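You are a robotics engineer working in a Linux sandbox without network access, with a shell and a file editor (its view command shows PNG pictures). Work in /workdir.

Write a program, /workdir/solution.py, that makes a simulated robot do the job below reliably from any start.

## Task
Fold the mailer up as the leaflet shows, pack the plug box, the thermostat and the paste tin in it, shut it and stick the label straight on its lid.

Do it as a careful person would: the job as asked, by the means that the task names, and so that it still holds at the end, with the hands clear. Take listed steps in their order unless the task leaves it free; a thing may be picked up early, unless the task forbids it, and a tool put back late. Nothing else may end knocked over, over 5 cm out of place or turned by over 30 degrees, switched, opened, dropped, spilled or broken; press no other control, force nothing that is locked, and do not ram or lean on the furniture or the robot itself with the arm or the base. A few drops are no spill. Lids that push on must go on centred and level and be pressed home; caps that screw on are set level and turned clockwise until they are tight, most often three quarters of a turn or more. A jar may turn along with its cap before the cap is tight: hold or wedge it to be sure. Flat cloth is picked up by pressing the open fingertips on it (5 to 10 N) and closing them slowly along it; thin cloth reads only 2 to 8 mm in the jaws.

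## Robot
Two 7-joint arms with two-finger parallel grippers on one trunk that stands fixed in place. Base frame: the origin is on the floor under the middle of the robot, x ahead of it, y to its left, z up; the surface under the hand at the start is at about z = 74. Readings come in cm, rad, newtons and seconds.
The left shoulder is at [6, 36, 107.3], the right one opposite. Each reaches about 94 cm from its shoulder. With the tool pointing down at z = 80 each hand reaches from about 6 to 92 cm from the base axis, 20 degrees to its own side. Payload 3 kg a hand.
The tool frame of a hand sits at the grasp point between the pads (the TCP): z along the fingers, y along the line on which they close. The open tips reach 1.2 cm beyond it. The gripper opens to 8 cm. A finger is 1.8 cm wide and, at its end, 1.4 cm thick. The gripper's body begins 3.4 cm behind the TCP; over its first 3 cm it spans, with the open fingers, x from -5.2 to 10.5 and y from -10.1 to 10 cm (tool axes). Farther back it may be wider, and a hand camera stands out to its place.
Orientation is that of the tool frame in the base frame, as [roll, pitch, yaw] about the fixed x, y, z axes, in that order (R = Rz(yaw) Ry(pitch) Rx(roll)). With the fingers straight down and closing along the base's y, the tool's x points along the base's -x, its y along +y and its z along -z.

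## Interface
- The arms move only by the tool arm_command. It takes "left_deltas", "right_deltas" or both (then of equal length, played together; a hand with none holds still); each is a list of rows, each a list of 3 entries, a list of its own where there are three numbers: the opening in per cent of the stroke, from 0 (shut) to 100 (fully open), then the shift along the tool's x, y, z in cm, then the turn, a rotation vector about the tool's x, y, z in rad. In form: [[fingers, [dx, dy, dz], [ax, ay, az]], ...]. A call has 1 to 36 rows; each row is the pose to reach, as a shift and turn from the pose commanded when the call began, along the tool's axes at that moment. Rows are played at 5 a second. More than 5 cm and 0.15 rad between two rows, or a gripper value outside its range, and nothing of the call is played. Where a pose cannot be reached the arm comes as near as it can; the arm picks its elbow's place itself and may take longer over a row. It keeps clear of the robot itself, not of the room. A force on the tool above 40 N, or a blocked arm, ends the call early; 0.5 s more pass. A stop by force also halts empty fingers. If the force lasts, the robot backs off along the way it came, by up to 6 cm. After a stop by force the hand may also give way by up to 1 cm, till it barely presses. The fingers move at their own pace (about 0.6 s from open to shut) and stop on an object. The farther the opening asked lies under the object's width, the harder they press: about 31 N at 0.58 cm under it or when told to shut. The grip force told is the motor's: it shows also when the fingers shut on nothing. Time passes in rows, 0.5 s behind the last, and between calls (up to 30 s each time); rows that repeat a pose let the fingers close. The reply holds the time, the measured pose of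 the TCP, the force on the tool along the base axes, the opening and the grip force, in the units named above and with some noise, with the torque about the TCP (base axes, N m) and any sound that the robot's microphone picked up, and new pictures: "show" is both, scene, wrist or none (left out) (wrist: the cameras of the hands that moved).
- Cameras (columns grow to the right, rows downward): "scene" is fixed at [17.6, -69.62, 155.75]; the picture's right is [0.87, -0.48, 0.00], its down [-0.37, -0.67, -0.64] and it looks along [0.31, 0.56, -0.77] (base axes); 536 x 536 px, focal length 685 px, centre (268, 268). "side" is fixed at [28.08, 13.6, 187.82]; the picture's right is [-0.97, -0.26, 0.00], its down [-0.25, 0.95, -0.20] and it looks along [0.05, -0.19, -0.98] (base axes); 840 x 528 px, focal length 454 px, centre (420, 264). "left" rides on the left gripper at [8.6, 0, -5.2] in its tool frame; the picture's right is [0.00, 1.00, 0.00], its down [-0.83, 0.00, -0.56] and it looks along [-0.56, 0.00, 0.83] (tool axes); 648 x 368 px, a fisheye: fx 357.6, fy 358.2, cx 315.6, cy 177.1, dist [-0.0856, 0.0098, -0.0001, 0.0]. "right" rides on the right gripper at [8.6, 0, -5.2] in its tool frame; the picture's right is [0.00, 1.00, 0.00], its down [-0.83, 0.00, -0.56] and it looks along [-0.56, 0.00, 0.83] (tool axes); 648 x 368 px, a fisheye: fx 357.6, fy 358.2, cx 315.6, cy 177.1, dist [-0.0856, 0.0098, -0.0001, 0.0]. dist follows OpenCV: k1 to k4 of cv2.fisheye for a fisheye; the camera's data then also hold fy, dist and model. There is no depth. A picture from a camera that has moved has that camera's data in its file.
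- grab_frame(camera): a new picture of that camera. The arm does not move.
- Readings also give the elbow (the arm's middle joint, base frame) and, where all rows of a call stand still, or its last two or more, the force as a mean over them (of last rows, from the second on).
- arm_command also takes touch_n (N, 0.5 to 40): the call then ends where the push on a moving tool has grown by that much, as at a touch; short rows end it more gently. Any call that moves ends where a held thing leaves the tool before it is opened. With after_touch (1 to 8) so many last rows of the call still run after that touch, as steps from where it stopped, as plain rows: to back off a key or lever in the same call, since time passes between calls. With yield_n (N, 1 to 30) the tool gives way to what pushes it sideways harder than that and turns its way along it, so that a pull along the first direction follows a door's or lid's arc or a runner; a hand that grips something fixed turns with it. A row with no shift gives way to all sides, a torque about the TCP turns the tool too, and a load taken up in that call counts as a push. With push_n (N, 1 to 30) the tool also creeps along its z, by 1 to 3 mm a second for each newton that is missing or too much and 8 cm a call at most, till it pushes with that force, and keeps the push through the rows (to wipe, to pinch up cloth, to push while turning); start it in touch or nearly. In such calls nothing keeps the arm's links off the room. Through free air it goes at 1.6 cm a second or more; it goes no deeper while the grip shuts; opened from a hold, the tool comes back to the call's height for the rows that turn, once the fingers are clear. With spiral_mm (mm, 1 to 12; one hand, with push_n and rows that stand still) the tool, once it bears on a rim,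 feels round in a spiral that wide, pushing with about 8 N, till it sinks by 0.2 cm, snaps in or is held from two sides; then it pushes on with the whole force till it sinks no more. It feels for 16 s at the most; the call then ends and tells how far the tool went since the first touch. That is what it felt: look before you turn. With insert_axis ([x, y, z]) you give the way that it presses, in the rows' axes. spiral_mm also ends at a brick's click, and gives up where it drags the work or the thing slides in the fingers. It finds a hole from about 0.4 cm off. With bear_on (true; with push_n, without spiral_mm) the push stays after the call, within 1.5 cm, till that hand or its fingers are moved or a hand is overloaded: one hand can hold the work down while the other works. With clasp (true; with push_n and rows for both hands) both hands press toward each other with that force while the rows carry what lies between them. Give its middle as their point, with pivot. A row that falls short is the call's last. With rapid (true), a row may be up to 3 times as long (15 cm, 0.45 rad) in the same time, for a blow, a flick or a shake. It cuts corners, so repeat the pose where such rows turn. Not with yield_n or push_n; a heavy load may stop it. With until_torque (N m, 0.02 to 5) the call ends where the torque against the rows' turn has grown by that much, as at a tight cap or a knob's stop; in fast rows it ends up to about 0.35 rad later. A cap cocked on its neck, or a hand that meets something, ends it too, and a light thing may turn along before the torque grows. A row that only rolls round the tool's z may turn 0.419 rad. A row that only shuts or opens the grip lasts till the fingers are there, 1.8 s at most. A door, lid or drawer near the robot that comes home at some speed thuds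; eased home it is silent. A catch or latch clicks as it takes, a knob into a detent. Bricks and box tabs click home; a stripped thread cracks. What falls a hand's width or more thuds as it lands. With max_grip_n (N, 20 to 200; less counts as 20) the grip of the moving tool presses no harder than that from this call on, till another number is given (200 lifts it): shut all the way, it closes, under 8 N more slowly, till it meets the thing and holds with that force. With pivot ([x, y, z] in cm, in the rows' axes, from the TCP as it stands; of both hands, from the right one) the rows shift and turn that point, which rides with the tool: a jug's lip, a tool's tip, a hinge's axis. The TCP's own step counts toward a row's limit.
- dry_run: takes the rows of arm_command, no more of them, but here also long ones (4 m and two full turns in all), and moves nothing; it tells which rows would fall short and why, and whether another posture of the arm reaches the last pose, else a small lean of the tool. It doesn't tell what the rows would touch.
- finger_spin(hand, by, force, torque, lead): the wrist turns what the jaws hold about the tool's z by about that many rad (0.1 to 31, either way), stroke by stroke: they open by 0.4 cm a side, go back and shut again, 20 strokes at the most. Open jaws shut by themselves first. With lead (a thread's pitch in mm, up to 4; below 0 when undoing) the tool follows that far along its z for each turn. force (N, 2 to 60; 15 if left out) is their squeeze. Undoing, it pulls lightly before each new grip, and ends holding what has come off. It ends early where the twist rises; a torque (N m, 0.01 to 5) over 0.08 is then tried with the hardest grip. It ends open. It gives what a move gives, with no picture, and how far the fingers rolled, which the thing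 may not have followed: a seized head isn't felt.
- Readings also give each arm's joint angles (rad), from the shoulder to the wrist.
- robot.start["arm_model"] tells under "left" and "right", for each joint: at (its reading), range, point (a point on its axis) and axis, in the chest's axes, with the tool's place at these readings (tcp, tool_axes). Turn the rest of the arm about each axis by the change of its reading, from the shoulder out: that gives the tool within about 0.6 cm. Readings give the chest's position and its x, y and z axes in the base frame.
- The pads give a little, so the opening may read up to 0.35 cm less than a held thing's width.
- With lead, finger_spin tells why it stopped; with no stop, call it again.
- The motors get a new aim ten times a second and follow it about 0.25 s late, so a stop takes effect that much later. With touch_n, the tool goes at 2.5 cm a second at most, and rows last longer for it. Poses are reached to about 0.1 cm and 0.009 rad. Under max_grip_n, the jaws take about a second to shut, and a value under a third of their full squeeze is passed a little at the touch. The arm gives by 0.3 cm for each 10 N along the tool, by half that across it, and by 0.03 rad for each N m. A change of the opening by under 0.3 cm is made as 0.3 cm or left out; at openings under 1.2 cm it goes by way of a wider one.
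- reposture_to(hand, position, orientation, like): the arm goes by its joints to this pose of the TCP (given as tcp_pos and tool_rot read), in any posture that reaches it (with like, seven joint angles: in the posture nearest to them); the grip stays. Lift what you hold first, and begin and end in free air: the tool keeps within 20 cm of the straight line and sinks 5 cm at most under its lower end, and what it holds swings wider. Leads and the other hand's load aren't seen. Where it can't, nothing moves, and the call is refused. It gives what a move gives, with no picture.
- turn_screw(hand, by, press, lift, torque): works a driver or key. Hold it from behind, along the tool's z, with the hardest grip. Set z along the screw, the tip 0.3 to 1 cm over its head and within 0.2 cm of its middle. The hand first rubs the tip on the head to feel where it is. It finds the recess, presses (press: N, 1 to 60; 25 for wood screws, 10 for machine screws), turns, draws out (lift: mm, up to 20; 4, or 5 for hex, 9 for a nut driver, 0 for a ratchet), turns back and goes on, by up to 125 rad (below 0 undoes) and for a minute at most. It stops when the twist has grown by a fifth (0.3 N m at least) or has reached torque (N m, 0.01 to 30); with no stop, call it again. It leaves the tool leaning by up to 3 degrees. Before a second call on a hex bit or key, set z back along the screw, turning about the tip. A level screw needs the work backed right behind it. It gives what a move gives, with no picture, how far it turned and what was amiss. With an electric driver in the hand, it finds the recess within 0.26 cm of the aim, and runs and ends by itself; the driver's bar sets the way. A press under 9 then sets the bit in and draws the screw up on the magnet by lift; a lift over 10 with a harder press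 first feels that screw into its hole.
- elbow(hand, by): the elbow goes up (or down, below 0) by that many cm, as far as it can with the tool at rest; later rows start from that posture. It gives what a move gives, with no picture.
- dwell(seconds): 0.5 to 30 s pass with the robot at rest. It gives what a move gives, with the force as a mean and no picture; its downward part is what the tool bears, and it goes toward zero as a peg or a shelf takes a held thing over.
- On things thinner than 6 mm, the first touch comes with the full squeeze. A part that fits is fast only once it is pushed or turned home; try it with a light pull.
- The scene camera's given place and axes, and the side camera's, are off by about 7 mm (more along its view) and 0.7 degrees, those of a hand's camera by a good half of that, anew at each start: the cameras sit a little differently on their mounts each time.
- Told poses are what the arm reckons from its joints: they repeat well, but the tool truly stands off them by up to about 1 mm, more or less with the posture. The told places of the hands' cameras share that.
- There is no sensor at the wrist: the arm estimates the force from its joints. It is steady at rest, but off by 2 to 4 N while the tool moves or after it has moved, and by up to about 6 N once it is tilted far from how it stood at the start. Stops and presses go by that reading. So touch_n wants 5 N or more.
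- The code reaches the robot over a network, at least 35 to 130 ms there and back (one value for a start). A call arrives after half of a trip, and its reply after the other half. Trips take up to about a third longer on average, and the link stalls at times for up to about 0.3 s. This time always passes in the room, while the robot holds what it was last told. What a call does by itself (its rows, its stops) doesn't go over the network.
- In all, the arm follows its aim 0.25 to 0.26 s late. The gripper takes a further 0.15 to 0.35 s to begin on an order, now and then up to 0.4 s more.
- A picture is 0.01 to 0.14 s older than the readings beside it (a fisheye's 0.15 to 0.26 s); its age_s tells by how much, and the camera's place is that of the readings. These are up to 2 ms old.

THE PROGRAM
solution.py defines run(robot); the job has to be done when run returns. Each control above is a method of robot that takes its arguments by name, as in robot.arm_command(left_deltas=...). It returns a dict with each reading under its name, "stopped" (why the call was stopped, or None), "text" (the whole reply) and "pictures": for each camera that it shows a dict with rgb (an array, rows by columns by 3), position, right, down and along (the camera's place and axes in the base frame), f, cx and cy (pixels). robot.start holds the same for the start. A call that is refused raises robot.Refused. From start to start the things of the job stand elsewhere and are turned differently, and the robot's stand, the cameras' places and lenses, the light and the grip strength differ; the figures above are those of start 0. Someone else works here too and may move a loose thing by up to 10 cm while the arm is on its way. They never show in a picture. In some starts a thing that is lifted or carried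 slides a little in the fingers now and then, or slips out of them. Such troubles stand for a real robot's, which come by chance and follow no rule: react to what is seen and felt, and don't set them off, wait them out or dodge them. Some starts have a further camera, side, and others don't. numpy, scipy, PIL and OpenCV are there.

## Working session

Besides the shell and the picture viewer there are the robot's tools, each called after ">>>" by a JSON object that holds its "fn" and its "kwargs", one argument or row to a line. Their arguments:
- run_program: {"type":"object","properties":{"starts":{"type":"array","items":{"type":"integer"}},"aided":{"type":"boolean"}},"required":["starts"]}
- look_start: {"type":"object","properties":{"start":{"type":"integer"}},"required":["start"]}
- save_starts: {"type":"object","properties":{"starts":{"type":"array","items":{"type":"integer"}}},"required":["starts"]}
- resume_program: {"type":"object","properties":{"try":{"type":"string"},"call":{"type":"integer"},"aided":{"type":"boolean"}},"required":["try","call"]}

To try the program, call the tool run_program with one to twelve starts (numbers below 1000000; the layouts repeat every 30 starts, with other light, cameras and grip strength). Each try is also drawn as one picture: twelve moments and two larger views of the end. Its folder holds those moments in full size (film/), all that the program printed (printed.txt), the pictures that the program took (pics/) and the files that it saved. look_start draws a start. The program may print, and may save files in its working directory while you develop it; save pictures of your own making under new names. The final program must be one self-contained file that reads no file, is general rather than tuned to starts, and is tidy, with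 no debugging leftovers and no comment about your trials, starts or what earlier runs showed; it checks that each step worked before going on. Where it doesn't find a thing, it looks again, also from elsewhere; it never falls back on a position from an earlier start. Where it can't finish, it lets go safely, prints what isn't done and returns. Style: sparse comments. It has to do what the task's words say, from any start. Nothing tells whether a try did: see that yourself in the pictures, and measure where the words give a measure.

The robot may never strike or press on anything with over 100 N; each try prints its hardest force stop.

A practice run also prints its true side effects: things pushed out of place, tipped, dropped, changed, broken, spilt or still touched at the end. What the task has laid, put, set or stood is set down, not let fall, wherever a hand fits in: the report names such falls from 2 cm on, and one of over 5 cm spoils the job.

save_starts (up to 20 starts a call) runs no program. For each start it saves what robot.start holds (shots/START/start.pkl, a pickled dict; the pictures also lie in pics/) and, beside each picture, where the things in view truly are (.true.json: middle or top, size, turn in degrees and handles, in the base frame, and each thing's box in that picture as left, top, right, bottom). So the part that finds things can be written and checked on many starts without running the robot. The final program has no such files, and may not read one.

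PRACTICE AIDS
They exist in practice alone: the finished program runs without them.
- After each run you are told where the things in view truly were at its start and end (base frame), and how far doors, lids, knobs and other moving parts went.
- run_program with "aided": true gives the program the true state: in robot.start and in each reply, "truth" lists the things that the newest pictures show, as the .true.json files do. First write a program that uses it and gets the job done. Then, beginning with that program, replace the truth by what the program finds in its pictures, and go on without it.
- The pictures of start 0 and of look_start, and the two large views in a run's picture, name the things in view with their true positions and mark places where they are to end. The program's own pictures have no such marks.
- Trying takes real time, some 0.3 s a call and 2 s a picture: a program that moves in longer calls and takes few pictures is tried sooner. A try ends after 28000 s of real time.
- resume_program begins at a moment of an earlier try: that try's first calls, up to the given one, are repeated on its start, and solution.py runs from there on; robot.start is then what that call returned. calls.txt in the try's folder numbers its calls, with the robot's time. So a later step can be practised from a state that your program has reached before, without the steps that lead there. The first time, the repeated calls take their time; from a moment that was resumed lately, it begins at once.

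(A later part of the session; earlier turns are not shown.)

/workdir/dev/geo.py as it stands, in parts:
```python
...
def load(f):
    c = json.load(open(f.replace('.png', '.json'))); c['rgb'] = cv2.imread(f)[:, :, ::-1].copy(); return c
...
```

```bash
cd /workdir && cat src/d_job.py
```

```text
# ---------------------------------------------------------------- the job

def pinch(hand, x=7.4, lean=10):
    """The tool pose that holds the flat front wall by its edge, in the mailer's frame."""
    return mirrored(tool(vec(x, -HALF_Y - 5.9, CARD / 2), vec(-sin(lean), cos(lean), 0), EX), SIDE[hand])


def front_at(angle):
    return turn(-EX, angle, PANELS['front'][1])


def lifter(x, y, z, lean, flip):
    """Shut fingers, the lower edge of their flat back at this point of a flap's frame."""
    T = tool(vec(x, y, z), vec(0, sin(lean), -cos(lean)), flip * EX)
    return T @ shift(0, -np.sign(T[1, 1]) * 1.3, -TIP)


def presser(x, y, azimuth):
    """Fingertips on the flat card, the hand leaning over toward its camera."""
    d = vec(cos(azimuth), sin(azimuth), 0)
    return tool(vec(x, y, CARD), -d * sin(20) - EZ * cos(20), d, at=(0.9, 0, TIP))


def fork(x, y, z, lean, opening, finger=1):
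    """Fingers side by side along x, leaning outward, with the end of the outer (1) or inner (-1) pad at that point."""
    return tool(vec(x, y, z), vec(-sin(lean), 0, -cos(lean)), -EY, at=(0, -finger * opening / 25, TIP)), opening


def scoop(hinge, length, y, angle, lean, opening, swing=0, lap=1.3):
    """The fork with its outer pad under the edge of a panel that stands at this angle."""
    edge = vec(hinge, y, CARD / 2) + length * vec(cos(angle), 0, sin(angle)) + CARD / 2 * vec(sin(angle), 0, -cos(angle))
    along = max(angle, 90 - lean)
    tip = edge - lap * vec(cos(along), 0, sin(along))
    return turn(EZ, swing, tip) @ fork(*tip, lean, opening)[0], opening


def side_scoop(angle, y=0):
    return scoop(HALF_X, 13.57, y, angle, np.interp(angle, (60, 88), (40, 30)), np.interp(angle, (60, 88), (100, 55)))


def curl(finger, y, keys):
    """The fork's way with one fingertip on the inner wall, through keys of the three folds, lean, opening, reach and aside."""
    keys, way = np.array(keys, float), []
    for t in span(0, len(keys) - 1, 1 / 6):
        outer, top, inner, lean, opening, reach, aside = (np.interp(t, range(len(keys)), k) for k in keys.T)
        F = panel_frames({'right outer': outer, 'right top': top, 'right inner': inner})['right inner']
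        pad = apply(F, (16.52 + reach, y, 0))
        pad -= F[:3, 2] * max(0, 1.45 * finger * vec(cos(lean), 0, -sin(lean)) @ F[:3, 2])
        way.append((turn(EZ, aside, pad) @ turn(EX, aside, pad) @ fork(*pad, lean, opening, finger)[0], opening))
    return way


def back_ear_pinch(angle):
    """The tool on the back ear while the back wall stands at this angle."""
    F = panel_frames({'back': angle, 'right back ear': np.interp(angle, (40, 70), (82, 98))})['right back ear']
    lean, normal = max(30 - angle, -15), F[:3, 2]
    z = vec(0, -sin(lean), -cos(lean))
    z -= normal * (z @ normal)
    return tool(apply(F, (13.2, 11.0, CARD / 2)), z, np.cross(normal, z)), 0


ITEMS = {'thermostat': (2.2, 5.1), 'paste tin': (1.8, 4.85), 'plug box': (1.7, 4.5)}


class Job:
    def __init__(self, robot):
        self.rig = Rig(robot)
        self.box = np.eye(4)
        self.folds = dict.fromkeys(PANELS, 0.0)

    def hold_down(self, hand, T, force, opening):
        rig = self.rig
        rig.travel(hand, [shift(0, 0, 5) @ T, T], 90, opening)
        rig.go(hand, [shift(0, 0, 0.6) @ T], step=1.5)
        rig.insist(lambda: rig.go(hand, [shift(0, 0, -0.15) @ T], step=0.08))
        rig.bear(hand, force)

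    def raise_flap(self, hand, H, length, x, flip):
        """Presses the fingers' back against a flap's edge and takes it up by friction.

        A first low lift leaves the edge off the table, so that the second one holds it higher on the fingers."""
        rig, ahead = self.rig, H[:3, 1]

        def at(y, z, lean=0):
            return H @ lifter(x, y, z, lean, flip)

        def tip():
            return apply(inv(H) @ rig.pose(hand) @ inv(lifter(0, 0, 0, 0, flip)), (0, 0, 0))[1:]

        def lift(edge, low, first, last, leaning):
            rig.go(hand, [at(edge - 0.6, low + 0.4)], step=0.5)
            rig.go(hand, [at(edge - 0.5, low)], step=0.05)
            if not rig.touch(hand, [at(edge + 0.7, low)], 0.05):
                return None
            rig.push(hand, [at(tip()[0], low - 0.12)], 8, ahead, step=0.04)
            edge, z = tip()
            way = [at(edge + length * (cos(first) - cos(a)), z + length * (sin(a) - sin(first)), leaning * (a - first))
                   for a in span(first, last, 3)[1:]]
            rig.push(hand, way + way[-1:] * 15, 8, ahead)
            self.note(last)
            return edge if (rig.pose(hand)[:3, 3] - way[-1][:3, 3]) @ ahead < 0.6 else None

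        edge = -length
        for stage in ((0.02, 0, 27, 0), (0.25, 8, 47, 0.4)):
            for _ in range(6):
                rig.insist(lambda: rig.go(hand, [at(edge - 0.8, tip()[1] + 0.3)], step=0.5))
                try:
                    found = lift(edge, *stage)
                except Stopped:
                    found = None
                    rig.bear(OTHER[hand], 25)
                if found is not None:
                    edge = found
                    break
            else:
                raise Failed('could not lift the edge of the blank')
        edge += length * cos(8)
        rig.go(hand, [at(edge - 3.5, 4.4, 17), at(edge - 2.0, 5.0, 18)], step=0.4)
        self.note('70')
        rig.wait(3)
        rig.go(hand, [at(edge - 3.5, 4.4, 17), at(-6.5, 4.6, 17), at(-7, 8, 17)], step=1)

    def pick(self, name, hand, height):
        """Takes an item from the table and returns the tool's pose in the item's frame."""
        rig = self.rig
        for _ in range(4):
            item = self.find_item(name)
            G = item @ tool(vec(0, 0, height), -EZ, -EX)
            rig.travel(hand, [back_off(G, 7), G], 90, 100)
            try:
                rig.go(hand, [G], step=0.5, touch_n=12)
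                rig.grip(hand, 0)
            except Stopped:
                pass
            if abs(rig.width(hand) - ITEMS[name][1]) < 0.3:
                return inv(item) @ G
            rig.grip(hand, 100)
            rig.go(hand, [back_off(G, 7)])
        raise Failed(f'could not take the {name}')

    def park(self, name, x, y):
        rig = self.rig
        grasp = self.pick(name, 'left', ITEMS[name][0])
        P = on_table(x, y, 0) @ shift(0, 0, 0.1) @ grasp
        rig.go('left', [back_off(rig.aim['left'], 8), back_off(P, 8), back_off(P, 1)])
        rig.go('left', [P], step=0.3)
        rig.grip('left', 100)
        rig.go('left', [back_off(P, 8)])

    def take_front(self, hand, x, angle=74):
        """Raises the front wall between the open fingers and pinches it, while the other hand holds the mailer."""
        rig = self.rig
        G = pinch(hand, x, 0)
        P = self.box @ front_at(angle) @ G
        first = min(self.folds['front'] - 8, angle)
        way = []
        for a in span(first, angle, 4):
            edge = apply(self.box @ front_at(a), (x, -HALF_Y - WALL, 0))
            way.append(tool(edge, P[:3, 2], P[:3, 0], at=(0, 2.4 * SIDE[hand], -0.6)))
        before = shift(-1.2 * self.box[:3, 1]) @ way[0]
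        rig.travel(hand, [back_off(before, 5)] + way, 92, 60)
        rig.go(hand, [before], step=1)
        rig.go(hand, way + [(P, 8)], step=0.4)
        rig.grip(hand, 0)
        if not 0.12 < rig.width(hand) < 0.5:
            raise Failed('the front wall is not in the fingers')
        self.holder, self.grasp, self.folds['front'] = hand, G, angle

    def bend_front(self, angle):
        self.rig.go(self.holder, [self.front_pose(a) for a in span(self.folds['front'], angle, 4)])
        self.folds['front'] = angle

    def front_pose(self, angle, box=None):
        return (self.box if box is None else box) @ front_at(angle) @ self.grasp

    def placed(self, hand, way):
        """A way given for the mailer's right side, on this hand's side of it in the base frame."""
        return [(self.box @ mirrored(T, SIDE[hand]), opening) for T, opening in way]

    def set_front(self):
        """Bends the front wall right over and holds it there, so that it stays nearly upright afterwards."""
        rig, hand, other = self.rig, self.holder, OTHER[self.holder]
        x = abs(self.grasp[0, 3])

        def pushing(angle):
            point = apply(front_at(angle), (x, -HALF_Y - 5.3, 0))
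            return tool(point, vec(-sin(10), 0, -cos(10)), EX, at=(0, 1.2, TIP)), 30

        self.bend_front(90)
        self.hold_down(other, self.box @ mirrored(presser(8.6, 3.5, 60), SIDE[other]), 20, 0)
        rig.go(hand, self.placed(hand, [pushing(90)]), step=0.2)
        rig.go(hand, self.placed(hand, map(pushing, span(90, 147, 3))))
        self.note('over')
        rig.wait(8)
        rig.go(hand, self.placed(hand, map(pushing, span(147, 72, 6))))
        self.note('free')
        self.grasp, self.folds['front'] = pinch(hand), 84
        rig.go(hand, [(self.front_pose(84), 20)], step=0.3)
        rig.grip(hand, 0)
        rig.rest(other)

    def fold_front_ear(self, hand):
        rig, way = self.rig, []
        self.bend_front(90)
        for angle in span(-12, 143, 6):
            R = leaning(-10, np.interp(angle, (-12, 139), (20, 28)), np.interp(angle, (-12, 139), (-100, -90)))
            way.append((against(R, 'right front ear', (13.4, -10.3), {'front': 90, 'right front ear': angle}), 0))
        way = self.placed(hand, way)
        above = shift(0, 0, 7) @ way[0][0]
        rig.travel(hand, [above] + [T for T, _ in way], 92, 0)
        rig.go(hand, way, step=1)
        self.note('ear', [hand + ' front ear'])
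        rig.wait(5)
        rig.go(hand, way[:-14:-1])
        rig.go(hand, [shift(0, 0, 7) @ rig.aim[hand]])
        self.folds[hand + ' front ear'] = 81

    def scoop_up(self, hand, way, height, name):
        """Lifts the mailer's front, gets a finger under the edge at which the way begins, and goes along the way."""
        rig, way = self.rig, self.placed(hand, way)
        outside = shift(3 * SIDE[hand] * self.box[:3, 0]) @ way[0][0]
        rig.travel(hand, [shift(0, 0, 6) @ outside, outside] + [T for T, _ in way], 92, 100)
        down = rig.aim[self.holder]
        rig.go(self.holder, [shift(0, 0, height) @ self.front_pose(84)], step=1)
        self.note('tilted', [name])
        rig.go(hand, [outside], step=1.5)
        rig.go(hand, way[:1], step=0.6)
        rig.go(self.holder, [down], step=0.6)
        self.note('under', [name])
        rig.go(hand, way[:8], step=1)
        self.note('mid', [name])
        rig.go(hand, way[7:], step=1)
        self.note('up', [name])
        return way

    def fold_back_ear(self, hand):
        way = [scoop(9, 5.7, 9.4, a, np.interp(a, (50, 139), (40, 20)), np.interp(a, (50, 110), (100, 40)),
                     np.interp(a, (30, 80), (12, 0))) for a in span(23, 140, 6)]
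        way = self.scoop_up(hand, way, 7, hand + ' back ear')
        self.rig.wait(5)
        self.rig.go(hand, way[:-14:-1])
        self.rig.go(hand, [shift(0, 0, 5) @ self.rig.aim[hand]])
        self.folds[hand + ' back ear'] = 81

    def lift_side(self, hand):
        way = self.scoop_up(hand, [side_scoop(a) for a in span(9.5, 65, 5)], 4.5, hand + ' outer')
        self.rig.go(hand, way[:1:-1])
        self.rig.go(hand, [shift(2 * SIDE[hand] * self.box[:3, 0]) @ self.rig.aim[hand]])
        self.folds[hand + ' outer'] = 25

    def change_hands(self):
        rig, old, new = self.rig, self.holder, OTHER[self.holder]
        self.bend_front(82)
        rig.grip(old, 30)
        rig.go(old, [back_off(rig.aim[old], 5)])
        rig.rest(old)
        self.holder, self.grasp = new, pinch(new)
        P = self.front_pose(82)
        rig.travel(new, [back_off(P, 5), P], 92, 35)
        rig.go(new, [P], step=1)
        rig.grip(new, 0)

    def slide(self, box):
        way = [shift(0, 0, 0.5) @ B for B in [self.box] + between(self.box, box, 1.5, 3)] + [box]
        self.rig.go(self.holder, [self.front_pose(self.folds['front'], B) for B in way])
        self.box = box

    def let_go(self, hand, opening=30):
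        self.rig.grip(hand, opening)
        self.rig.go(hand, [back_off(self.rig.aim[hand], 6)], step=1.5)

    def raise_back(self, hand):
        """Pulls the back wall up by its ear, which turns between the pads."""
        rig = self.rig
        way = self.placed(hand, map(back_ear_pinch, span(0, 81, 3)))
        G = way[0][0]
        rig.travel(hand, [back_off(G, 5)] + [T for T, _ in way], 92, 35)
        rig.go(hand, [G], step=1)
        rig.grip(hand, 0, max_grip_n=22)
        rig.go(hand, way)
        self.folds['back'] = 75
        self.note('up', ['back', hand + ' back ear'])

    def seat_back(self, hand):
        """Presses the back ear down onto the floor, which also keeps the mailer from turning."""
        rig = self.rig
        start, *way = (T for T, _ in self.placed(hand, map(back_ear_pinch, span(self.folds['back'], 91, 2))))
        rig.push(hand, [shift(T[:3, 3] - start[:3, 3]) @ rig.aim[hand] for T in way], 15, -EZ)
        rig.grip(hand, 0, max_grip_n=200)
        rig.bear(hand, 26)
        self.folds['back'] = 92
        self.note('seated', ['back', hand + ' back ear'])

    def roll_side(self, hand):
        rig, N = self.rig, [hand + ' outer', hand + ' top', hand + ' inner', 'front', 'back']
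        outward = SIDE[hand] * self.box[:3, 0]
        way = self.placed(hand, [side_scoop(a, -2) for a in span(9, 84, 5)])
        bend = self.placed(hand, curl(1, -1.6, [(86, 4, 4, 38, 55, 1.2, 0), (92, 25, 6, 42, 72, 1.25, 3), (92, 50, 7, 44, 75, 1.35, 6),
                                                (92, 72, 8, 44, 30, 1.5, 8), (92, 102, 10, 44, 5, 1.7, 8)]))
        outside = shift(2.5 * outward) @ way[0][0]
        rig.travel(hand, [shift(0, 0, 8) @ outside, outside] + [T for T, _ in way + bend], 96, 100)
        rig.go(hand, [outside] + way[:12], step=1)
        self.note('64', N)
        if self.folds['back'] < 85:
            self.seat_back(OTHER[hand])
        rig.go(hand, way[11:] + bend[:7], step=1)
        self.note('30', N)
        rig.go(hand, bend[6:13], step=1)
        self.note('60', N)
        rig.go(hand, bend[12:19], step=1)
        self.note('72', N)
        rig.go(hand, bend[18:], step=1)
        self.note('100', N)
        rig.wait(4)
        rig.go(hand, bend[:15:-1] + [(shift(2 * EZ) @ bend[16][0], 5)])
        self.note('released', N)
        rig.go(hand, [(shift(5 * outward + 4 * EZ) @ rig.aim[hand], 0), (shift(14 * outward + 4 * EZ) @ rig.aim[hand], 0)])
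        self.sync('back', N)
        way = self.placed(hand, curl(-1, -3.9, [
            (45, 50, 3, 30, 0, 3.4, 0), (70, 60, 4, 30, 20, 3.4, 5), (90, 75, 6, 28, 85, 3.5, 15), (92, 85, 10, 24, 85, 3.8, 15),
            (92, 88, 25, 18, 72, 4.1, 15), (92, 90, 42, 10, 58, 4.3, 15), (92, 90, 60, 3, 40, 4.2, 15), (92, 90, 90, 0, 22, 3.6, 15)]))
        rig.go(hand, [shift(3 * outward) @ way[0][0]])
        for k in range(7):
            rig.go(hand, way[6 * k:6 * k + 7], step=1)
            if k:
                self.note(k, N)
        rig.push(hand, [rig.aim[hand]] * 12, 20, -EZ)
        self.note('pressed', N)
        rig.push(hand, [(rig.aim[hand], 0)] + [rig.aim[hand]] * 8, 20, -EZ)
        self.note('shut', N)
```

```bash
cd /workdir && cat dev/aid.py dev/h4.py dev/h6.py dev/mock.py /tmp/q.py
```

```text
# ---------------------------------------------------------------- dev aids
np.set_printoptions(suppress=True, precision=2, linewidth=200)
NAMES = {'front': 'front wall', 'back': 'back wall', 'lid': 'lid', 'tuck': 'tuck flap'}
for _s in HANDS:
    NAMES.update({f'{_s} {a}': f'{_s} {b}' for a, b in (('front ear', 'front ear'), ('back ear', 'back ear'), ('wing', 'lid wing'), ('outer', 'outer wall'), ('top', 'wall top'), ('inner', 'inner wall'))})
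SOUNDS = []; LAST = {}; QUIET = []
_play = Rig.play
def _heard(self, *a, **k):
    try: return _play(self, *a, **k)
    finally: SOUNDS.extend(' <%s>' % x[:70] for x in self.reply['text'].splitlines() if re.search('sound|click|hear|thud', x))
Rig.play = _heard
KNOWN = {}; MOCK = False
def truth(rig, cams=('side',), need=()):
    T = {}
    for c in list(cams) + ['scene', 'left', 'right']:
        if c not in cams and 'mailer' in T and all('mailer ' + NAMES.get(n, '') in T or n in T for n in need): break
        for t in rig.robot.grab_frame(camera=c)['truth']: T.setdefault(t['name'], t)
    return T
def true_box(T):
    m = T['mailer']; yaw = m['yaw']; v = 0
    for n in ('front', 'back', 'left outer', 'right outer'):
        t = T.get('mailer ' + NAMES[n])
        if t: v += complex(*t['axis'][:2]) / complex(*PANELS[n][2][:2])
    if v: yaw = np.degrees(np.angle(v))
    return on_table(*m['centre'][:2], yaw)
def true_folds(T):
    return {n: T['mailer ' + k]['now'] for n, k in NAMES.items() if 'mailer ' + k in T}
def report(rig, tag, need=(), cams=('side',), box=None):
    T = truth(rig, cams, need); B = true_box(T); f = true_folds(T); KNOWN.update(f)
    ab = lambda n: ''.join(w[0] for w in n.split()).upper() if ' ' in n else n
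    s = '%s: box %s %.1f z%.2f t%s |' % (tag, B[:2, 3], yaw_of(B), T['mailer']['centre'][2] - 74.15, T['mailer']['tilt'])
    s += ' '.join('%s=%.0f' % (ab(n), a) for n, a in f.items() if abs(a - LAST.get(n, 0)) > 1.5 or n in need); LAST.update({n: a for n, a in f.items() if abs(a - LAST.get(n, 0)) > 1.5})
    s += ''.join(' z%s=%.1f' % (ab(n), T['mailer ' + NAMES[n]]['centre'][2] - 74.15) for n in need if 'mailer ' + NAMES[n] in T and tag == 'tilted')
    for h in HANDS:
        p = apply(inv(B), rig.pose(h)[:3, 3])
        if np.linalg.norm(p) < 33 and h not in QUIET: s += ' | %s %s F%s w%.2f' % (h[0], p, np.round(rig.force(h) @ B[:3, :3]).astype(int), rig.width(h))
    print(s + ''.join(SOUNDS)); SOUNDS.clear(); return B
CAMERA = tool(vec(8.6, 0, -5.2), vec(-.56, 0, .83), EY)
def eye(at, target, down):
    a = unit(np.array(target, float) - at); return tool(np.array(at, float), a, np.cross(down, a)) @ inv(CAMERA)
class Aided(Job):
    def __init__(self, robot):
        global JOB
        JOB = self; Job.__init__(self, robot)
        if not MOCK: __import__('pickle').dump({k: v for k, v in robot.start.items() if k != 'pictures'}, open('resume.pkl', 'wb'))
    def note(self, tag, need=('front',)): return report(self.rig, tag, need)
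    def sync(self, tag='sync', need=()):
        self.box = report(self.rig, tag, need); self.folds.update(KNOWN)
        h = getattr(self, 'holder', None)
        if h and not MOCK: self.grasp = inv(self.box @ front_at(self.folds['front'])) @ self.rig.pose(h)
        return self.box
def insist(f):
    for k in range(5):
        try: return f()
        except Stopped as e: print('insist', str(e)[:60])
def _find_item(self, name):
    t = truth(self.rig, ('side',), [name])[name]
    return on_table(*t['centre'][:2], wrap(t['yaw'], 180) if name == 'plug box' else 0)
Aided.find_item = _find_item
def _regain(self, hand, need=('front',)):
    B = self.sync('resume', need); self.rig.opening[hand] = 0; self.holder = hand; self.grasp = inv(B @ front_at(self.folds['front'])) @ self.rig.pose(hand)
Aided.regain = _regain

def run(robot):
    J = Aided(robot); rig = J.rig; J.regain('left')
    if MOCK:
        J.grasp = pinch('left'); rig.travel('left', [J.front_pose(90)], 92, 0); rig.rest('right')
    J.raise_back('right')
    J.bend_front(82); J.let_go('left'); J.holder = None; J.sync('free', ['front', 'back', 'left back ear'])
    J.roll_side('left')
    J.let_go('left', 40); J.sync('done', ['front', 'back', 'left inner'])

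def run(robot):
    J = Aided(robot); rig = J.rig; N = ['left outer', 'left top', 'left inner', 'front', 'back']
    J.sync('resume', N); rig.opening['right'] = 0
    rig.go('left', [(shift(0, 0, 0.9) @ rig.aim['left'], 22)], step=0.3); rig.grip('left', 0, max_grip_n=20); J.note('shut', N)
    J.let_go('right'); rig.go('right', [shift(0, -10, 6) @ rig.aim['right']]); J.note('alone', N)
    T = rig.pose('left'); U = tool(T[:3, 3], -EZ, -J.box[:3, 1])
    rig.go('left', [U], angle=2); J.sync('upright', N)
    rig.grip('left', 14); J.note('eased', N)
    rig.push('left', [rig.aim['left']] * 15, 15, -EZ); J.note('15N', N)
    rig.push('left', [rig.aim['left']] * 15, 29, -EZ); J.note('29N', N)
    rig.push('left', [(rig.aim['left'], 0)] * 1 + [rig.aim['left']] * 12, 29, -EZ); J.note('shut', N)
    rig.grip('left', 70); J.note('open', N)
    J.let_go('left', 70); J.sync('done', N)
"""kinematic stand-in for the robot: python dev/mock.py START [yaw x y]"""
import sys, pickle, json, glob, copy, numpy as np
from scipy.spatial.transform import Rotation
S = {}; exec(open('/workdir/solution.py').read(), S)
S['MOCK'] = True; SEEN = set(); FACES = {n: S['outer_face'](n, .8) + (0, 0, .15) for n in S['PANELS']}
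class Robot:
    class Refused(Exception): pass
    def __init__(s, n):
        s.start = pickle.load(open(f'/workdir/shots/{n}/start.pkl', 'rb')); s.T = {}
        for f in glob.glob(f'/workdir/shots/{n}/pics/*.true.json'):
            for t in json.load(open(f))['things']: s.T.setdefault(t['name'], t)
        s.T = {k: v for k, v in s.T.items() if 'now' not in v}
        s.arms = {h: S['Arm'](s.start, h) for h in S['HANDS']}; s.r = dict(s.start); s.n = 0; s.t = 0
        s.q = {h: np.array(s.start[h + '_joint angles']) for h in s.arms}; s.P = {}
        for h in s.arms:
            s.P[h] = S['shift'](s.start[h + '_tcp_pos']); s.P[h][:3, :3] = Rotation.from_euler('xyz', s.start[h + '_tool_rot']).as_matrix()
    def arm_command(s, **a):
        s.n += 1; rows = {h: a[h + '_deltas'] for h in s.arms if h + '_deltas' in a}; P0 = dict(s.P); worst = 99; notes = {}
        for i in range(len(next(iter(rows.values())))):
            s.t += .2
            for h, r in rows.items():
                g, d, w = r[i]; D = S['shift'](d); D[:3, :3] = Rotation.from_rotvec(w).as_matrix(); T = P0[h] @ D
                E = S['inv'](s.P[h]) @ T; assert np.linalg.norm(E[:3, 3]) <= 5 and np.linalg.norm(S['rotvec'](E)) <= .15 and 0 <= g <= 100 and len(r) <= 36
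                q = s.arms[h].solve(T, s.q[h])
                if q is None:
                    if s.n not in SEEN: print('  mock: call', s.n, h, 'unreachable', T[:3, 3], s.q[h]); SEEN.add(s.n)
                else: s.q[h] = q
                s.P[h] = T; s.r[h + "_grip_width"] = max(.3, g * .08)
                if i % 2 or i == len(r) - 1: s.check(h, T, g, notes)
            A, B = (s.arms[h].balls(s.q[h]) for h in s.arms)
            worst = min(worst, (np.linalg.norm(A[:, None, :3] - B[None, :, :3], axis=2) - A[:, None, 3] - B[None, :, 3]).min())
            hh = S['box_distance'](S['apply'](S['inv'](s.P['left']) @ s.P['right'], S['box_points'](S['hand_boxes'](100)[6:], 2)), S['hand_boxes'](100)[6:]).min()
            if hh < 1.5: notes['hands'] = min(hh, notes.get('hands', 9))
        if worst < 2.5: notes['arms'] = worst
        if notes: print('  mock: call', s.n, [f.name for f in __import__('traceback').extract_stack() if f.filename == '<string>' and f.name not in ('play', '_heard', 'go', '<lambda>', 'push', 'insist', 'grip')][-2:], ' '.join('%s %.1f' % kv for kv in notes.items()))
        for h in s.arms:
            s.r[h + '_tcp_pos'] = s.P[h][:3, 3].tolist(); s.r[h + '_tool_rot'] = Rotation.from_matrix(s.P[h][:3, :3]).as_euler('xyz').tolist(); s.r[h + '_joint angles'] = s.q[h].tolist()
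        s.r['stopped'] = None; s.r['text'] = ''; return dict(s.r)
    def check(s, h, T, g, notes):
        boxes = np.vstack([S['hand_boxes'](g), [((-4.2, -4.2, -29), (4.2, 4.2, -10.4))]]); d = {}
        corners = S['apply'](T, S['box_points'](boxes, 2.5)); d['table'] = S['apply'](T, S['box_points'](boxes[6:], 99))[:, 2].min() - 74
        d['tips'] = corners[:, 2].min() - 74 + .45
        f = s.T.get('label feeder')
        if f: d['feeder'] = S['box_distance'](S['apply'](S['inv'](S['on_table'](*f['centre'][:2], f['yaw'])), corners), np.array([((-6, -8.5, 0), (6, 6, 7.5))])).min() - 1
        J = S.get('JOB')
        if J:
            F = S['panel_frames'](J.folds)
            for n, P in FACES.items(): d[n] = S['box_distance'](S['apply'](S['inv'](T) @ J.box @ F[n], P), boxes[6:]).min()
        for k, v in d.items():
            if v < .5: notes[h[0] + ':' + k] = min(v, notes.get(h[0] + ':' + k, 9))
    def dwell(s, seconds): s.t += seconds; return dict(s.r)
    def grab_frame(s, camera): return dict(s.r, truth=list(s.T.values()))
r = Robot(int(sys.argv[1]))
if __import__('os').environ.get('FROM'):
    r.start = pickle.load(open(__import__('os').environ['FROM'], 'rb')); r.r = dict(r.start)
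    for h in r.arms:
        r.q[h] = np.array(r.start[h + '_joint angles']); r.P[h] = S['shift'](r.start[h + '_tcp_pos']); r.P[h][:3, :3] = Rotation.from_euler('xyz', r.start[h + '_tool_rot']).as_matrix()
if len(sys.argv) > 2: r.T['mailer'].update(yaw=float(sys.argv[2]), centre=[float(sys.argv[3]), float(sys.argv[4]), 74.1])
S['KNOWN'].update(json.loads(__import__('os').environ.get('FOLDS', '{}')))
def report(rig, *a, **k):
    if getattr(r, 'synced', 0): S['KNOWN'].clear(); return S['JOB'].box
    r.synced = 1; return S['true_box'](r.T)
S['report'] = report
_t = S['Rig'].touch
S['Rig'].touch = lambda self, hand, way, step, force=5: (self.go(hand, S['between'](self.aim[hand], way[-1], np.linalg.norm(way[-1][:3,3]-self.aim[hand][:3,3])/1.9)[:1], step), True)[1]
S['run'](r); print('mock ok', r.n, 'calls', round(r.t), 's')
exec(open('/workdir/dev/chk.py').read())
def ear_pose(angle, ear, lean, pt=(13.4,10.1)):
    F = panel_frames({'back': angle, 'right back ear': ear})['right back ear']; normal = F[:3, 2]
    z = vec(0, -sin(lean), -cos(lean)); z -= normal * (z @ normal)
    return tool(apply(F, (*pt, CARD / 2)), z, np.cross(normal, z))
def curl(outer, bend, lean, opening, reach, y, tilt, yaw):
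    F = panel_frames({'right outer': outer, 'right top': bend / 2, 'right inner': bend / 2})['right inner']
    pad = apply(F, (16.52 + reach, y, 0))
    back = pad + 1.45 * vec(-cos(lean), 0, sin(lean))
    p = pad - F[:3, 2] * max(0, (back - pad) @ F[:3, 2])
    return turn(EZ, yaw, p) @ turn(EX, tilt, p) @ fork(*p, lean, opening, -1)[0], opening
keys = [(92, 70, 28, 80, 3.9), (92, 110, 14, 62, 4.1), (92, 150, 0, 38, 4.5), (92, 180, 0, 12, 3.6)]
folds = {'front': 85, 'back': 90, 'left front ear': 90, 'left back ear': 90, 'right front ear': 82, 'right back ear': 98, 'right outer': 20}
H = ear_pose(90, 98, -14, (12.8, 10.6))
show('hold', H, 4, folds)
for bx, by, byaw in ((52, 7, -90), (56, 7, -90), (56, 0, -90), (56, 0, -105), (56, 0, -75), (60, 0, -90)):
    B = on_table(bx, by, byaw)
    qr = reach('right', [B @ H])[-1]
    for y, tilt, yaw in ((-2, 12, 8), (-2.5, 10, 10), (-2, 15, 15)):
        out = []
        for k in keys:
            T, g = curl(*k, y, tilt, yaw); T = mirrored(T, -1)
            ql = reach('left', [B @ T])
            out.append('%.1f/%.1f' % (hands(T, g, H, 4), gap(ql[-1], qr) if ql is not None else -99))
        print(bx, by, byaw, '|', y, tilt, yaw, out)
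for k in keys:
    T, g = curl(*k, -2, 12, 8); show(str(k[1]), mirrored(T, -1), g, dict(folds, **{'left outer': k[0], 'left top': k[1]/2, 'left inner': k[1]/2}), n=3)
for lean in (10, 20, 30, 40):
    print(lean, reach('right', [on_table(52, 7, -90) @ ear_pose(0, 82, lean)]))
```

```bash
cd /workdir && ls runs | tail -5; ls pics | head -80; cat dev/chk.py dev/sheet.py dev/geo.py; cat runs/061*/printed.txt | tail -20; cat runs/059*/printed.txt | tail -22
```

```text
057_start15
058_start15
059_start15
060_start15
061_start15
a.png
b.png
layouts.png
sheet0.png
sheet1.png
sheet2.png
"""offline clearance checks in the mailer frame"""
import functools, pickle
exec(open('/workdir/src/a_core.py').read()); exec(open('/workdir/src/b_rig.py').read()); _s = open('/workdir/src/d_job.py').read(); exec(_s[:_s.index('class Job')])
np.set_printoptions(suppress=True, precision=2, linewidth=160)
@functools.lru_cache(None)
def hp(g):
    B = hand_boxes(g); a = np.linspace(0, 2 * np.pi, 24, endpoint=False)
    wrist = np.array([(4.6 * np.cos(t), 4.6 * np.sin(t), -z) for t in a for z in np.arange(10.4, 29.5, 1.5)])
    return box_points(B[:6], .4), np.vstack([box_points(B[6:], .7), wrist])
def panel_dist(P, name, F):
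    Q = apply(inv(F[name]), P); O = PANELS[name][3][:, :2]
    e = np.roll(O, -1, 0) - O; n = np.c_[e[:, 1], -e[:, 0]]; n /= np.linalg.norm(n, axis=1)[:, None]
    n *= np.sign(((O - O.mean(0)) * n).sum(1))[:, None]
    d2 = (Q[:, :2] @ n.T - (O * n).sum(1)).max(1); dz = np.abs(Q[:, 2] - .15) - .15
    return (np.hypot(np.maximum(d2, 0), np.maximum(dz, 0)) + np.minimum(np.maximum(d2, dz), 0)).min()
def clear(T, g, folds, B=np.eye(4)):
    F = {k: B @ v for k, v in panel_frames(folds).items()}; out = []
    for P in hp(round(g)):
        P = apply(T, P); d = {n: panel_dist(P, n, F) for n in PANELS}; d['table'] = P[:, 2].min(); out.append(d)
    return out
def show(tag, T, g, folds, other=None, B=np.eye(4), n=2):
    f, b = clear(T, g, folds, B); low = lambda d: ' '.join('%s %.2f' % (k, d[k]) for k in sorted(d, key=d.get)[:n])
    s = '%-8s fing: %-38s body: %-38s' % (tag, low(f), low(b))
    if other is not None: s += ' hands %.2f' % hands(T, g, *other)
    print(s)
def hands(T, g, T2, g2):
    W = np.array([((-4.2, -4.2, -29), (4.2, 4.2, -10.4))])
    return box_distance(apply(inv(T2) @ T, np.vstack(hp(round(g)))), np.vstack([hand_boxes(g2), W])).min()
START = pickle.load(open('/workdir/shots/15/start.pkl', 'rb'))
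ARMS = {h: Arm(START, h) for h in HANDS}
def reach(h, Ts):
    a = ARMS[h]; T0 = a.forward(a.q0)[0]; best = None
    for mid in (None, 1, -1):
        way = [Ts[0]] if mid is None else [shift(Ts[0][:3, 3] - T0[:3, 3]) @ T0 @ turn(EZ, 100 * mid), Ts[0]]
        P = [T0]
        for T in way: P += between(P[-1], T)
        n = len(P)
        for T in Ts[1:]: P += between(P[-1], T)
        Q = a.follow(P, a.q0)
        if Q is not None: return np.array(Q[n - 1:])
def touch(R, g, folds, name, flat, gap=0.):
    """pose with orientation R whose tip middle is under the flat point of the panel, just touching its outer face"""
    F = panel_frames(folds); P = apply(F[name], vec(*flat, 0)); n = -F[name][:3, 2]; lo, hi = 0., 5.
    for _ in range(9):
        m = (lo + hi) / 2; T = shift(P + n * m) @ R @ shift(0, 0, -.4)
        if panel_dist(apply(T, hp(g)[0]), name, F) > gap: hi = m
        else: lo = m
    return shift(P + n * hi) @ R @ shift(0, 0, -.4), hi
def orient(az, lean, spin):
    """leaning toward azimuth az; spin 0 = camera on top"""
    d = vec(cos(az), sin(az), 0)
    return tool(vec(0, 0, 0), -d * sin(lean) - EZ * cos(lean), -d * cos(lean) + EZ * sin(lean)) @ turn(EZ, spin)
def worst(T, g, folds, target, other=None):
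    f, b = clear(T, g, folds); d = {'f ' + k: v for k, v in f.items() if k not in target}; d.update({'b ' + k: v for k, v in b.items()})
    if other is not None: d['hands'] = hands(T, g, *other) - 1.5
    k = min(d, key=d.get); return d[k], k
def gap(qa, qb):
    A, B = ARMS['left'].balls(qa), ARMS['right'].balls(qb)
    return (np.linalg.norm(A[:, None, :3] - B[None, :, :3], axis=2) - A[:, None, 3] - B[None, :, 3]).min()
def presser(x, y, az, lean):
    d = vec(cos(az), sin(az), 0); return tool(vec(x, y, CARD), -d * sin(lean) - EZ * cos(lean), d, at=(.9, 0, TIP))
"""python dev/sheet.py RUN out.png n1 n2 ... : contact sheet of a run's pictures"""
import sys, glob, cv2, numpy as np
run = glob.glob('/workdir/runs/%s*' % sys.argv[1])[0]; ims = []
for n in sys.argv[3:]:
    f = glob.glob(run + '/pics/%s_*.png' % n.zfill(3))[0]; im = cv2.imread(f)
    if 'side' in f: im = im[60:428, 150:798]
    elif 'scene' in f: im = cv2.resize(im[120:420, 0:528], (648, 368))
    cv2.putText(im, f.split('/')[-1][:-4], (5, 18), 0, .6, (0, 255, 255), 2); ims.append(im)
if len(ims) % 2: ims.append(ims[0] * 0)
cv2.imwrite('/workdir/pics/' + sys.argv[2], np.vstack([np.hstack(ims[i:i + 2]) for i in range(0, len(ims), 2)]))
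import json, glob, pickle, numpy as np, cv2
def load(f):
    c = json.load(open(f.replace('.png', '.json'))); c['rgb'] = cv2.imread(f)[:, :, ::-1].copy(); return c
def project(c, P):
    D = np.asarray(P, float) - np.array(c['position'])
    x, y, z = D @ np.array(c['right']), D @ np.array(c['down']), D @ np.array(c['along'])
    if c.get('model') == 'fisheye':
        r = np.hypot(x, y) + 1e-9; t = np.arctan2(r, z); k = c['dist']
        d = t * (1 + k[0] * t**2 + k[1] * t**4 + k[2] * t**6 + k[3] * t**8)
        return np.stack([c['cx'] + c['f'] * d * x / r, c['cy'] + c['fy'] * d * y / r], -1)
    return np.stack([c['cx'] + c['f'] * x / z, c['cy'] + c['f'] * y / z], -1)
def rect(c, o, u, v, ur, vr, s, grid=1, lab=2):
    """picture of the plane o + a u + b v; a to the right, b up"""
    a = np.arange(ur[0], ur[1], 1 / s); b = np.arange(vr[1], vr[0], -1 / s)
    A, B = np.meshgrid(a, b)
    q = project(c, np.array(o) + A[..., None] * np.array(u) + B[..., None] * np.array(v)).astype(np.float32) - 0.5
    im = cv2.remap(np.ascontiguousarray(c['rgb'][:, :, ::-1]), q[..., 0], q[..., 1], cv2.INTER_CUBIC)
    if grid:
        for x in np.arange(np.ceil(ur[0]), ur[1], grid):
            for y in np.arange(np.ceil(vr[0]), vr[1], grid):
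                cv2.circle(im, (int(round((x - ur[0]) * s)), int(round((vr[1] - y) * s))), 1, (0, 255, 255) if (x % 5 or y % 5) else (0, 0, 255), -1)
        for x in np.arange(np.ceil(ur[0]), ur[1], 1):
            if x % lab == 0: cv2.putText(im, '%d' % x, (int((x - ur[0]) * s) - 6, im.shape[0] - 4), 0, .4, (0, 255, 0), 1)
        for y in np.arange(np.ceil(vr[0]), vr[1], 1):
            if y % lab == 0: cv2.putText(im, '%d' % y, (2, int((vr[1] - y) * s) + 4), 0, .4, (0, 255, 0), 1)
    return im
resume: box [50.6  7.4] -87.7 z-0.05 t0 |back=91 LFE=90 LO=90 LT=61 LI=114 RFE=83 RBE=100 RO=18 | l [-8.94 -3.25  4.1 ] F[ 6 -2 20] w1.78 | r [8.31 1.79 4.44] F[-3 -3 26] w0.28
shut: box [50.7  7.4] -88.3 z-0.05 t0 |back=91 LBE=90 LO=90 LT=63 LI=117 | l [-9.07 -3.34  4.15] F[ 6  4 -1] w1.43 | r [8.29 1.78 4.44] F[-3 -4 27] w0.28
alone: box [48.2  6.9] -103.9 z0.05 t1 |front=84 back=84 LO=90 LT=61 LI=118 RBE=82 | l [-9.02 -3.4   4.26] F[ 0  1 -1] w0.89 | r [16.53  7.07 15.08] F[-1 -2  1] w2.38
upright: box [50.8  7.7] -88.9 z-0.05 t0 |front=84 back=84 LO=90 LT=62 LI=118 | l [-9.03 -3.41  4.02] F[ 0 -2 14] w0.90 | r [18.53 -0.1  15.08] F[-2 -2  0] w2.38
eased: box [50.8  7.8] -88.3 z0.05 t0 |front=83 back=82 LO=90 LT=58 LI=120 | l [-8.98 -3.36  4.02] F[0 0 1] w1.02 | r [18.62 -0.27 15.07] F[-2 -2  0] w2.38
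15N: box [51.1  7.7] -87.7 z-0.05 t0 |front=83 back=82 LO=90 LT=61 LI=119 | l [-9.08 -3.43  3.68] F[-1 -3 17] w0.89 | r [18.51 -0.77 15.08] F[-2 -2  0] w2.38
29N: box [51.1  7.7] -87.7 z-0.05 t0 |front=83 back=83 LO=90 LT=62 LI=118 | l [-9.07 -3.41  3.66] F[-3 -5 29] w0.89 | r [18.51 -0.79 15.1 ] F[-2 -2  0] w2.38
shut: box [51.1  7.7] -87.7 z-0.05 t0 |front=83 back=83 LO=90 LT=65 LI=115 | l [-9.07 -3.39  3.63] F[-2 -4 31] w0.91 | r [18.51 -0.79 15.1 ] F[-2 -2  0] w2.38
open: box [51.1  7.7] -87.7 z-0.05 t0 |front=83 back=81 LO=89 LT=58 LI=94 | l [-9.07 -3.38  3.72] F[-1 -1  4] w5.59 | r [18.54 -0.74 15.07] F[-1 -1  0] w2.38
done: box [50.6  9. ] -88.9 z-0.05 t0 |front=81 back=70 LFE=86 LBE=84 LO=76 LT=36 LI=67 | l [-7.67 -3.27  8.57] F[ 1 -1 -1] w5.59 | r [19.86  0.1  15.07] F[-1 -1  0] w2.38
resume: box [52.3  6.9] -90.6 z0.05 t0 |front=89 LFE=79 LO=17 RFE=83 RBE=82 RO=25 | l [-7.46 -6.19  6.15] F[ 0  0 -2] w0.28 | r [21.12 -0.03  6.65] F[-3  0  1] w8.00
up: box [51.6  6.8] -92.9 z0.05 t0 |back=66 LBE=80 LO=11 RBE=97 RO=17 | l [-7.51 -6.06  6.08] F[-6 -8  1] w0.31 | r [8.4  4.19 6.22] F[ 6  5 12] w0.28
free: box [51.3  7.1] -92.3 z0.05 t0 |front=80 back=66 | l [-8.04 -6.9  11.89] F[ 1  1 -2] w2.41 | r [8.47 4.13 6.18] F[ 1  0 10] w0.28
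64: box [51.2  7.2] -91.7 z0.25 t1 |back=66 LO=57 LT=5 LI=5 | l [-12.67  -1.78  14.37] F[ 1 -1 -2] w7.51 | r [8.58 4.08 6.17] F[ 2 -1 11] w0.28
seated: box [51.1  7.3] -91.1 z-0.05 t0 |back=92 LFE=81 RBE=98 | l [-12.59  -1.57  14.38] F[ 1 -1 -3] w7.51 | r [8.42 1.74 4.5 ] F[ 5 -5 28] w0.28
30: box [51.   7.2] -90.6 z0.05 t0 |LFE=91 LBE=90 LW=-8 LO=90 LT=17 LI=13 | l [-7.34 -1.3  11.25] F[-7 -1 -2] w5.68 | r [8.33 1.77 4.5 ] F[ 4 -4 26] w0.28
60: box [51.   7.2] -90.0 z-0.05 t0 |back=92 LO=90 LT=31 LI=14 | l [-6.86 -1.4  11.15] F[-9  0  0] w6.08 | r [8.33 1.72 4.5 ] F[ 4 -4 26] w0.28
72: box [50.9  7.1] -89.4 z-0.05 t0 |LFE=94 LBE=92 LW=-6 LO=90 LT=41 LI=11 RBE=100 RO=18 | l [-7.49 -1.15 10.1 ] F[-5 -6  9] w2.32 | r [8.28 1.78 4.49] F[ 4 -2 25] w0.28
100: box [50.9  7.1] -89.4 z-0.05 t0 |LFE=99 LBE=100 LW=-3 LO=91 LT=65 LI=12 | l [-7.68 -0.87  8.77] F[-16  -9  24] w0.32 | r [8.3  1.83 4.51] F[ 4  0 25] w0.28
released: box [51.   7.1] -89.4 z-0.05 t0 |back=92 LO=90 LT=68 LI=7 | l [-7.   -1.3  12.19] F[ 2  0 -4] w0.46 | r [8.32 1.76 4.49] F[ 4 -1 26] w0.28
back: box [51.   7.1] -89.4 z-0.05 t0 |front=78 back=92 lid=-4 LI=6 | l [-21.    -0.55  16.17] F[ 3  0 -2] w0.00 | r [8.31 1.76 4.49] F[ 4 -1 26] w0.28
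1: box [50.9  7.1] -89.4 z-0.05 t0 |back=92 LFE=97 LBE=90 LO=90 LT=66 LI=18 | l [-8.69 -2.82  7.1 ] F[ 1 -2  2] w6.85 | r [8.29 1.87 4.49] F[ 3  0 24] w0.28
2: box [50.9  7.1] -89.4 z-0.05 t0 |back=91 LO=90 LT=65 LI=37 | l [-8.1  -2.78  6.17] F[ 0 -1  1] w6.83 | r [8.28 1.87 4.47] F[ 4 -2 26] w0.28
3: box [50.9  7.1] -89.4 z-0.05 t0 |front=79 LO=90 LT=60 LI=60 | l [-7.68 -3.04  5.42] F[2 2 2] w5.74 | r [8.27 1.87 4.46] F[ 5 -4 28] w0.28
4: box [50.9  7.1] -89.4 z-0.05 t0 |front=79 back=91 LFE=94 LO=90 LT=56 LI=82 | l [-7.75 -3.31  4.59] F[-3  0  1] w4.63 | r [8.27 1.87 4.46] F[ 3 -2 28] w0.28
5: box [50.7  7. ] -87.7 z-0.05 t0 |front=80 back=91 LFE=92 LO=90 LT=52 LI=104 | l [-8.29 -3.14  4.21] F[-4 -1  5] w3.20 | r [8.2  1.81 4.45] F[ 2 -1 26] w0.28
6: box [50.6  7.4] -87.7 z-0.05 t0 |front=82 back=91 LFE=90 LO=90 LT=57 LI=115 | l [-8.8  -3.21  4.14] F[ 9  4 -1] w1.98 | r [8.3  1.79 4.46] F[-4 -3 25] w0.28
pressed: box [50.6  7.4] -87.7 z-0.05 t0 |back=91 LO=90 LT=61 LI=114 | l [-8.93 -3.25  4.11] F[ 6 -2 20] w1.78 | r [8.3  1.79 4.45] F[-3 -3 26] w0.28
shut: box [50.6  7.4] -87.7 z-0.05 t0 |back=91 LO=90 LT=64 LI=116 | l [-9.03 -3.17  4.09] F[ 6 -1 19] w1.42 | r [8.3  1.79 4.45] F[-4 -3 26] w0.28
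done: box [50.6  7.4] -87.7 z-0.05 t0 |back=91 LT=61 LI=103 | l [-9.62 -4.7   9.15] F[-1  1 -2] w3.17 | r [8.3  1.79 4.43] F[-3 -4 26] w0.28
```

```bash
cd /workdir && ls runs/059*/pics | tr '\n' ' '; ls runs/059*; ls start0/pics; ls shots/15/pics; python - <<'E'
import json
for t in json.load(open('/workdir/shots/15/pics/'+[f for f in __import__('os').listdir('/workdir/shots/15/pics') if 'side.true' in f][0]))['things']: print(t)
E
```

```text
220_side.json 220_side.png 221_side.json 221_side.png 226_side.json 226_side.png 230_side.json 230_side.png 231_scene.json 231_scene.png 232_left.json 232_left.png 233_right.json 233_right.png 236_side.json 236_side.png 237_scene.json 237_scene.png 238_left.json 238_left.png 239_right.json 239_right.png 243_side.json 243_side.png 245_side.json 245_side.png 246_scene.json 246_scene.png 247_left.json 247_left.png 248_right.json 248_right.png 250_side.json 250_side.png 251_scene.json 251_scene.png 252_left.json 252_left.png 253_right.json 253_right.png 255_side.json 255_side.png 256_scene.json 256_scene.png 257_left.json 257_left.png 258_right.json 258_right.png 260_side.json 260_side.png 261_scene.json 261_scene.png 262_left.json 262_left.png 263_right.json 263_right.png 266_side.json 266_side.png 267_scene.json 267_scene.png 268_left.json 268_left.png 269_right.json 269_right.png 271_side.json 271_side.png 272_scene.json 272_scene.png 273_left.json 273_left.png 274_right.json 274_right.png 278_side.json 278_side.png 279_scene.json 279_scene.png 280_left.json 280_left.png 281_right.json 281_right.png 283_side.json 283_side.png 284_scene.json 284_scene.png 285_left.json 285_left.png 286_right.json 286_right.png 288_side.json 288_side.png 289_scene.json 289_scene.png 290_left.json 290_left.png 291_right.json 291_right.png 294_side.json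 294_side.png 295_scene.json 295_scene.png 296_left.json 296_left.png 297_right.json 297_right.png 301_side.json 301_side.png 303_side.json 303_side.png 306_side.json 306_side.png 307_scene.json 307_scene.png 308_left.json 308_left.png 309_right.json 309_right.png 311_side.json 311_side.png 312_scene.json 312_scene.png 313_left.json 313_left.png 314_right.json 314_right.png 317_side.json 317_side.png 318_scene.json 318_scene.png 319_left.json 319_left.png 320_right.json 320_right.png calls.txt
film
film.png
pics
printed.txt
resume.pkl
solution.py
000_left.json
000_left.png
000_right.json
000_right.png
000_scene.json
000_scene.png
000_side.json
000_side.png
000_left.json
000_left.png
000_left.true.json
000_right.json
000_right.png
000_right.true.json
000_scene.json
000_scene.png
000_scene.true.json
000_side.json
000_side.png
000_side.true.json
{'name': 'mailer', 'centre': [54.0, -5.3, 74.1], 'size': [18.6, 12.3, 0.3], 'yaw': -83.0, 'tilt': 0, 'foot_top_z': [74.0, 74.3], 'box': [419, 258, 561, 388]}
{'name': 'plug box', 'centre': [47.8, 32.7, 74.9], 'size': [10.5, 4.5, 1.8], 'yaw': -22.0, 'tilt': 0, 'foot_top_z': [74.0, 75.8], 'box': [251, 172, 322, 226]}
{'name': 'mailer inside', 'top': [54.4, -5.3, 74.3], 'size': [14.2, 9.6], 'yaw': -83.0}
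{'name': 'thermostat', 'centre': [82.0, 23.6, 76.2], 'size': [5.2, 5.2, 4.4], 'yaw': 160.0, 'tilt': 0, 'foot_top_z': [74.0, 78.3], 'box': [449, 68, 480, 98]}
{'name': 'paste tin', 'centre': [58.5, 25.8, 75.2], 'size': [4.9, 4.9, 2.5], 'yaw': 167.0, 'tilt': 0, 'foot_top_z': [74.0, 76.5], 'box': [346, 161, 376, 194]}
{'name': 'label', 'centre': [64.7, -35.7, 81.5], 'size': [7.6, 11.4, 0.0], 'yaw': -121.0, 'tilt': 0, 'foot_top_z': [81.4, 81.6]}
{'name': 'label feeder', 'centre': [66.9, -37.0, 77.7], 'size': [12.0, 11.8, 7.5], 'yaw': -121.0, 'tilt': 0, 'foot_top_z': [74.0, 81.5]}
{'name': 'mailer left inner wall', 'centre': [51.6, 14.3, 74.1], 'handles': [[51.4, 16.7, 74.1]], 'moves': 'turns', 'axis': [0.99, 0.12, 0.0], 'pivot': [52.0, 11.1, 74.1], 'now': 0.0, 'shut_open': [90.0, 0.0], 'box': [352, 217, 423, 295]}
{'name': 'mailer right inner wall', 'centre': [56.4, -24.9, 74.1], 'handles': [[56.7, -27.3, 74.1]], 'moves': 'turns', 'axis': [-0.99, -0.12, 0.0], 'pivot': [56.0, -21.7, 74.1], 'now': 0.0, 'shut_open': [90.0, 0.0], 'box': [560, 349, 606, 434]}
{'name': 'mailer right wall top', 'centre': [56.0, -21.4, 74.1], 'moves': 'turns', 'axis': [-0.99, -0.12, 0.0], 'pivot': [55.9, -21.0, 74.1], 'now': 0.0, 'shut_open': [90.0, 0.0], 'box': [557, 347, 599, 413]}
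{'name': 'mailer right outer wall', 'centre': [55.5, -17.8, 74.1], 'moves': 'turns', 'axis': [-0.99, -0.12, 0.0], 'pivot': [55.1, -14.6, 74.1], 'now': 0.0, 'shut_open': [90.0, 0.0], 'box': [519, 322, 597, 413]}
{'name': 'mailer right back ear', 'centre': [64.6, -15.9, 74.1], 'handles': [[64.5, -18.1, 74.1]], 'moves': 'turns', 'axis': [-0.99, -0.12, 0.0], 'pivot': [64.5, -13.1, 74.1], 'now': 0.0, 'shut_open': [90.0, 0.0], 'box': [560, 289, 605, 338]}
{'name': 'mailer left wall top', 'centre': [52.1, 10.8, 74.1], 'moves': 'turns', 'axis': [0.99, 0.12, 0.0], 'pivot': [52.1, 10.4, 74.1], 'now': 0.0, 'shut_open': [90.0, 0.0], 'box': [383, 236, 427, 297]}
{'name': 'mailer left outer wall', 'centre': [52.5, 7.2, 74.1], 'moves': 'turns', 'axis': [0.99, 0.12, 0.0], 'pivot': [52.9, 4.0, 74.1], 'now': 0.0, 'shut_open': [90.0, 0.0], 'box': [384, 236, 462, 321]}
{'name': 'mailer right front ear', 'centre': [46.2, -18.1, 74.1], 'handles': [[46.9, -20.2, 74.1]], 'moves': 'turns', 'axis': [-0.99, -0.12, 0.0], 'pivot': [45.7, -15.4, 74.1], 'now': -0.0, 'shut_open': [90.0, 0.0], 'box': [496, 388, 547, 434]}
{'name': 'mailer right lid wing', 'centre': [73.9, -13.6, 74.1], 'handles': [[75.4, -15.8, 74.1]], 'moves': 'turns', 'axis': [-0.99, -0.12, 0.0], 'pivot': [73.3, -11.2, 74.1], 'now': 0.0, 'shut_open': [90.0, 0.0], 'box': [577, 229, 635, 287]}
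```

View /workdir/start0/pics/000_scene.png

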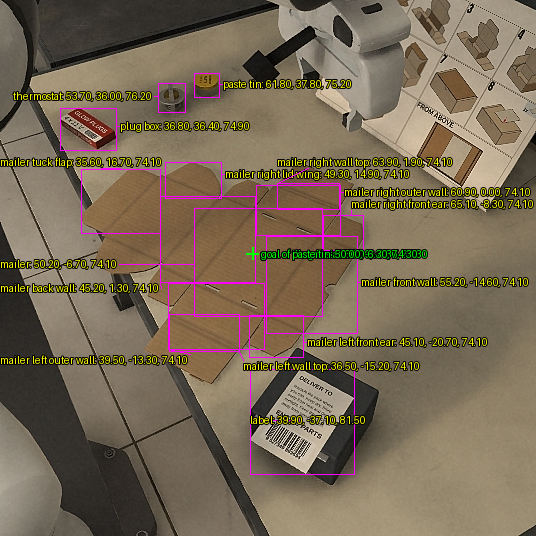

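```bash
cd /workdir && python dev/sheet.py 059 a.png 255 256 257 258 296 297
```

```text
(no output)
```

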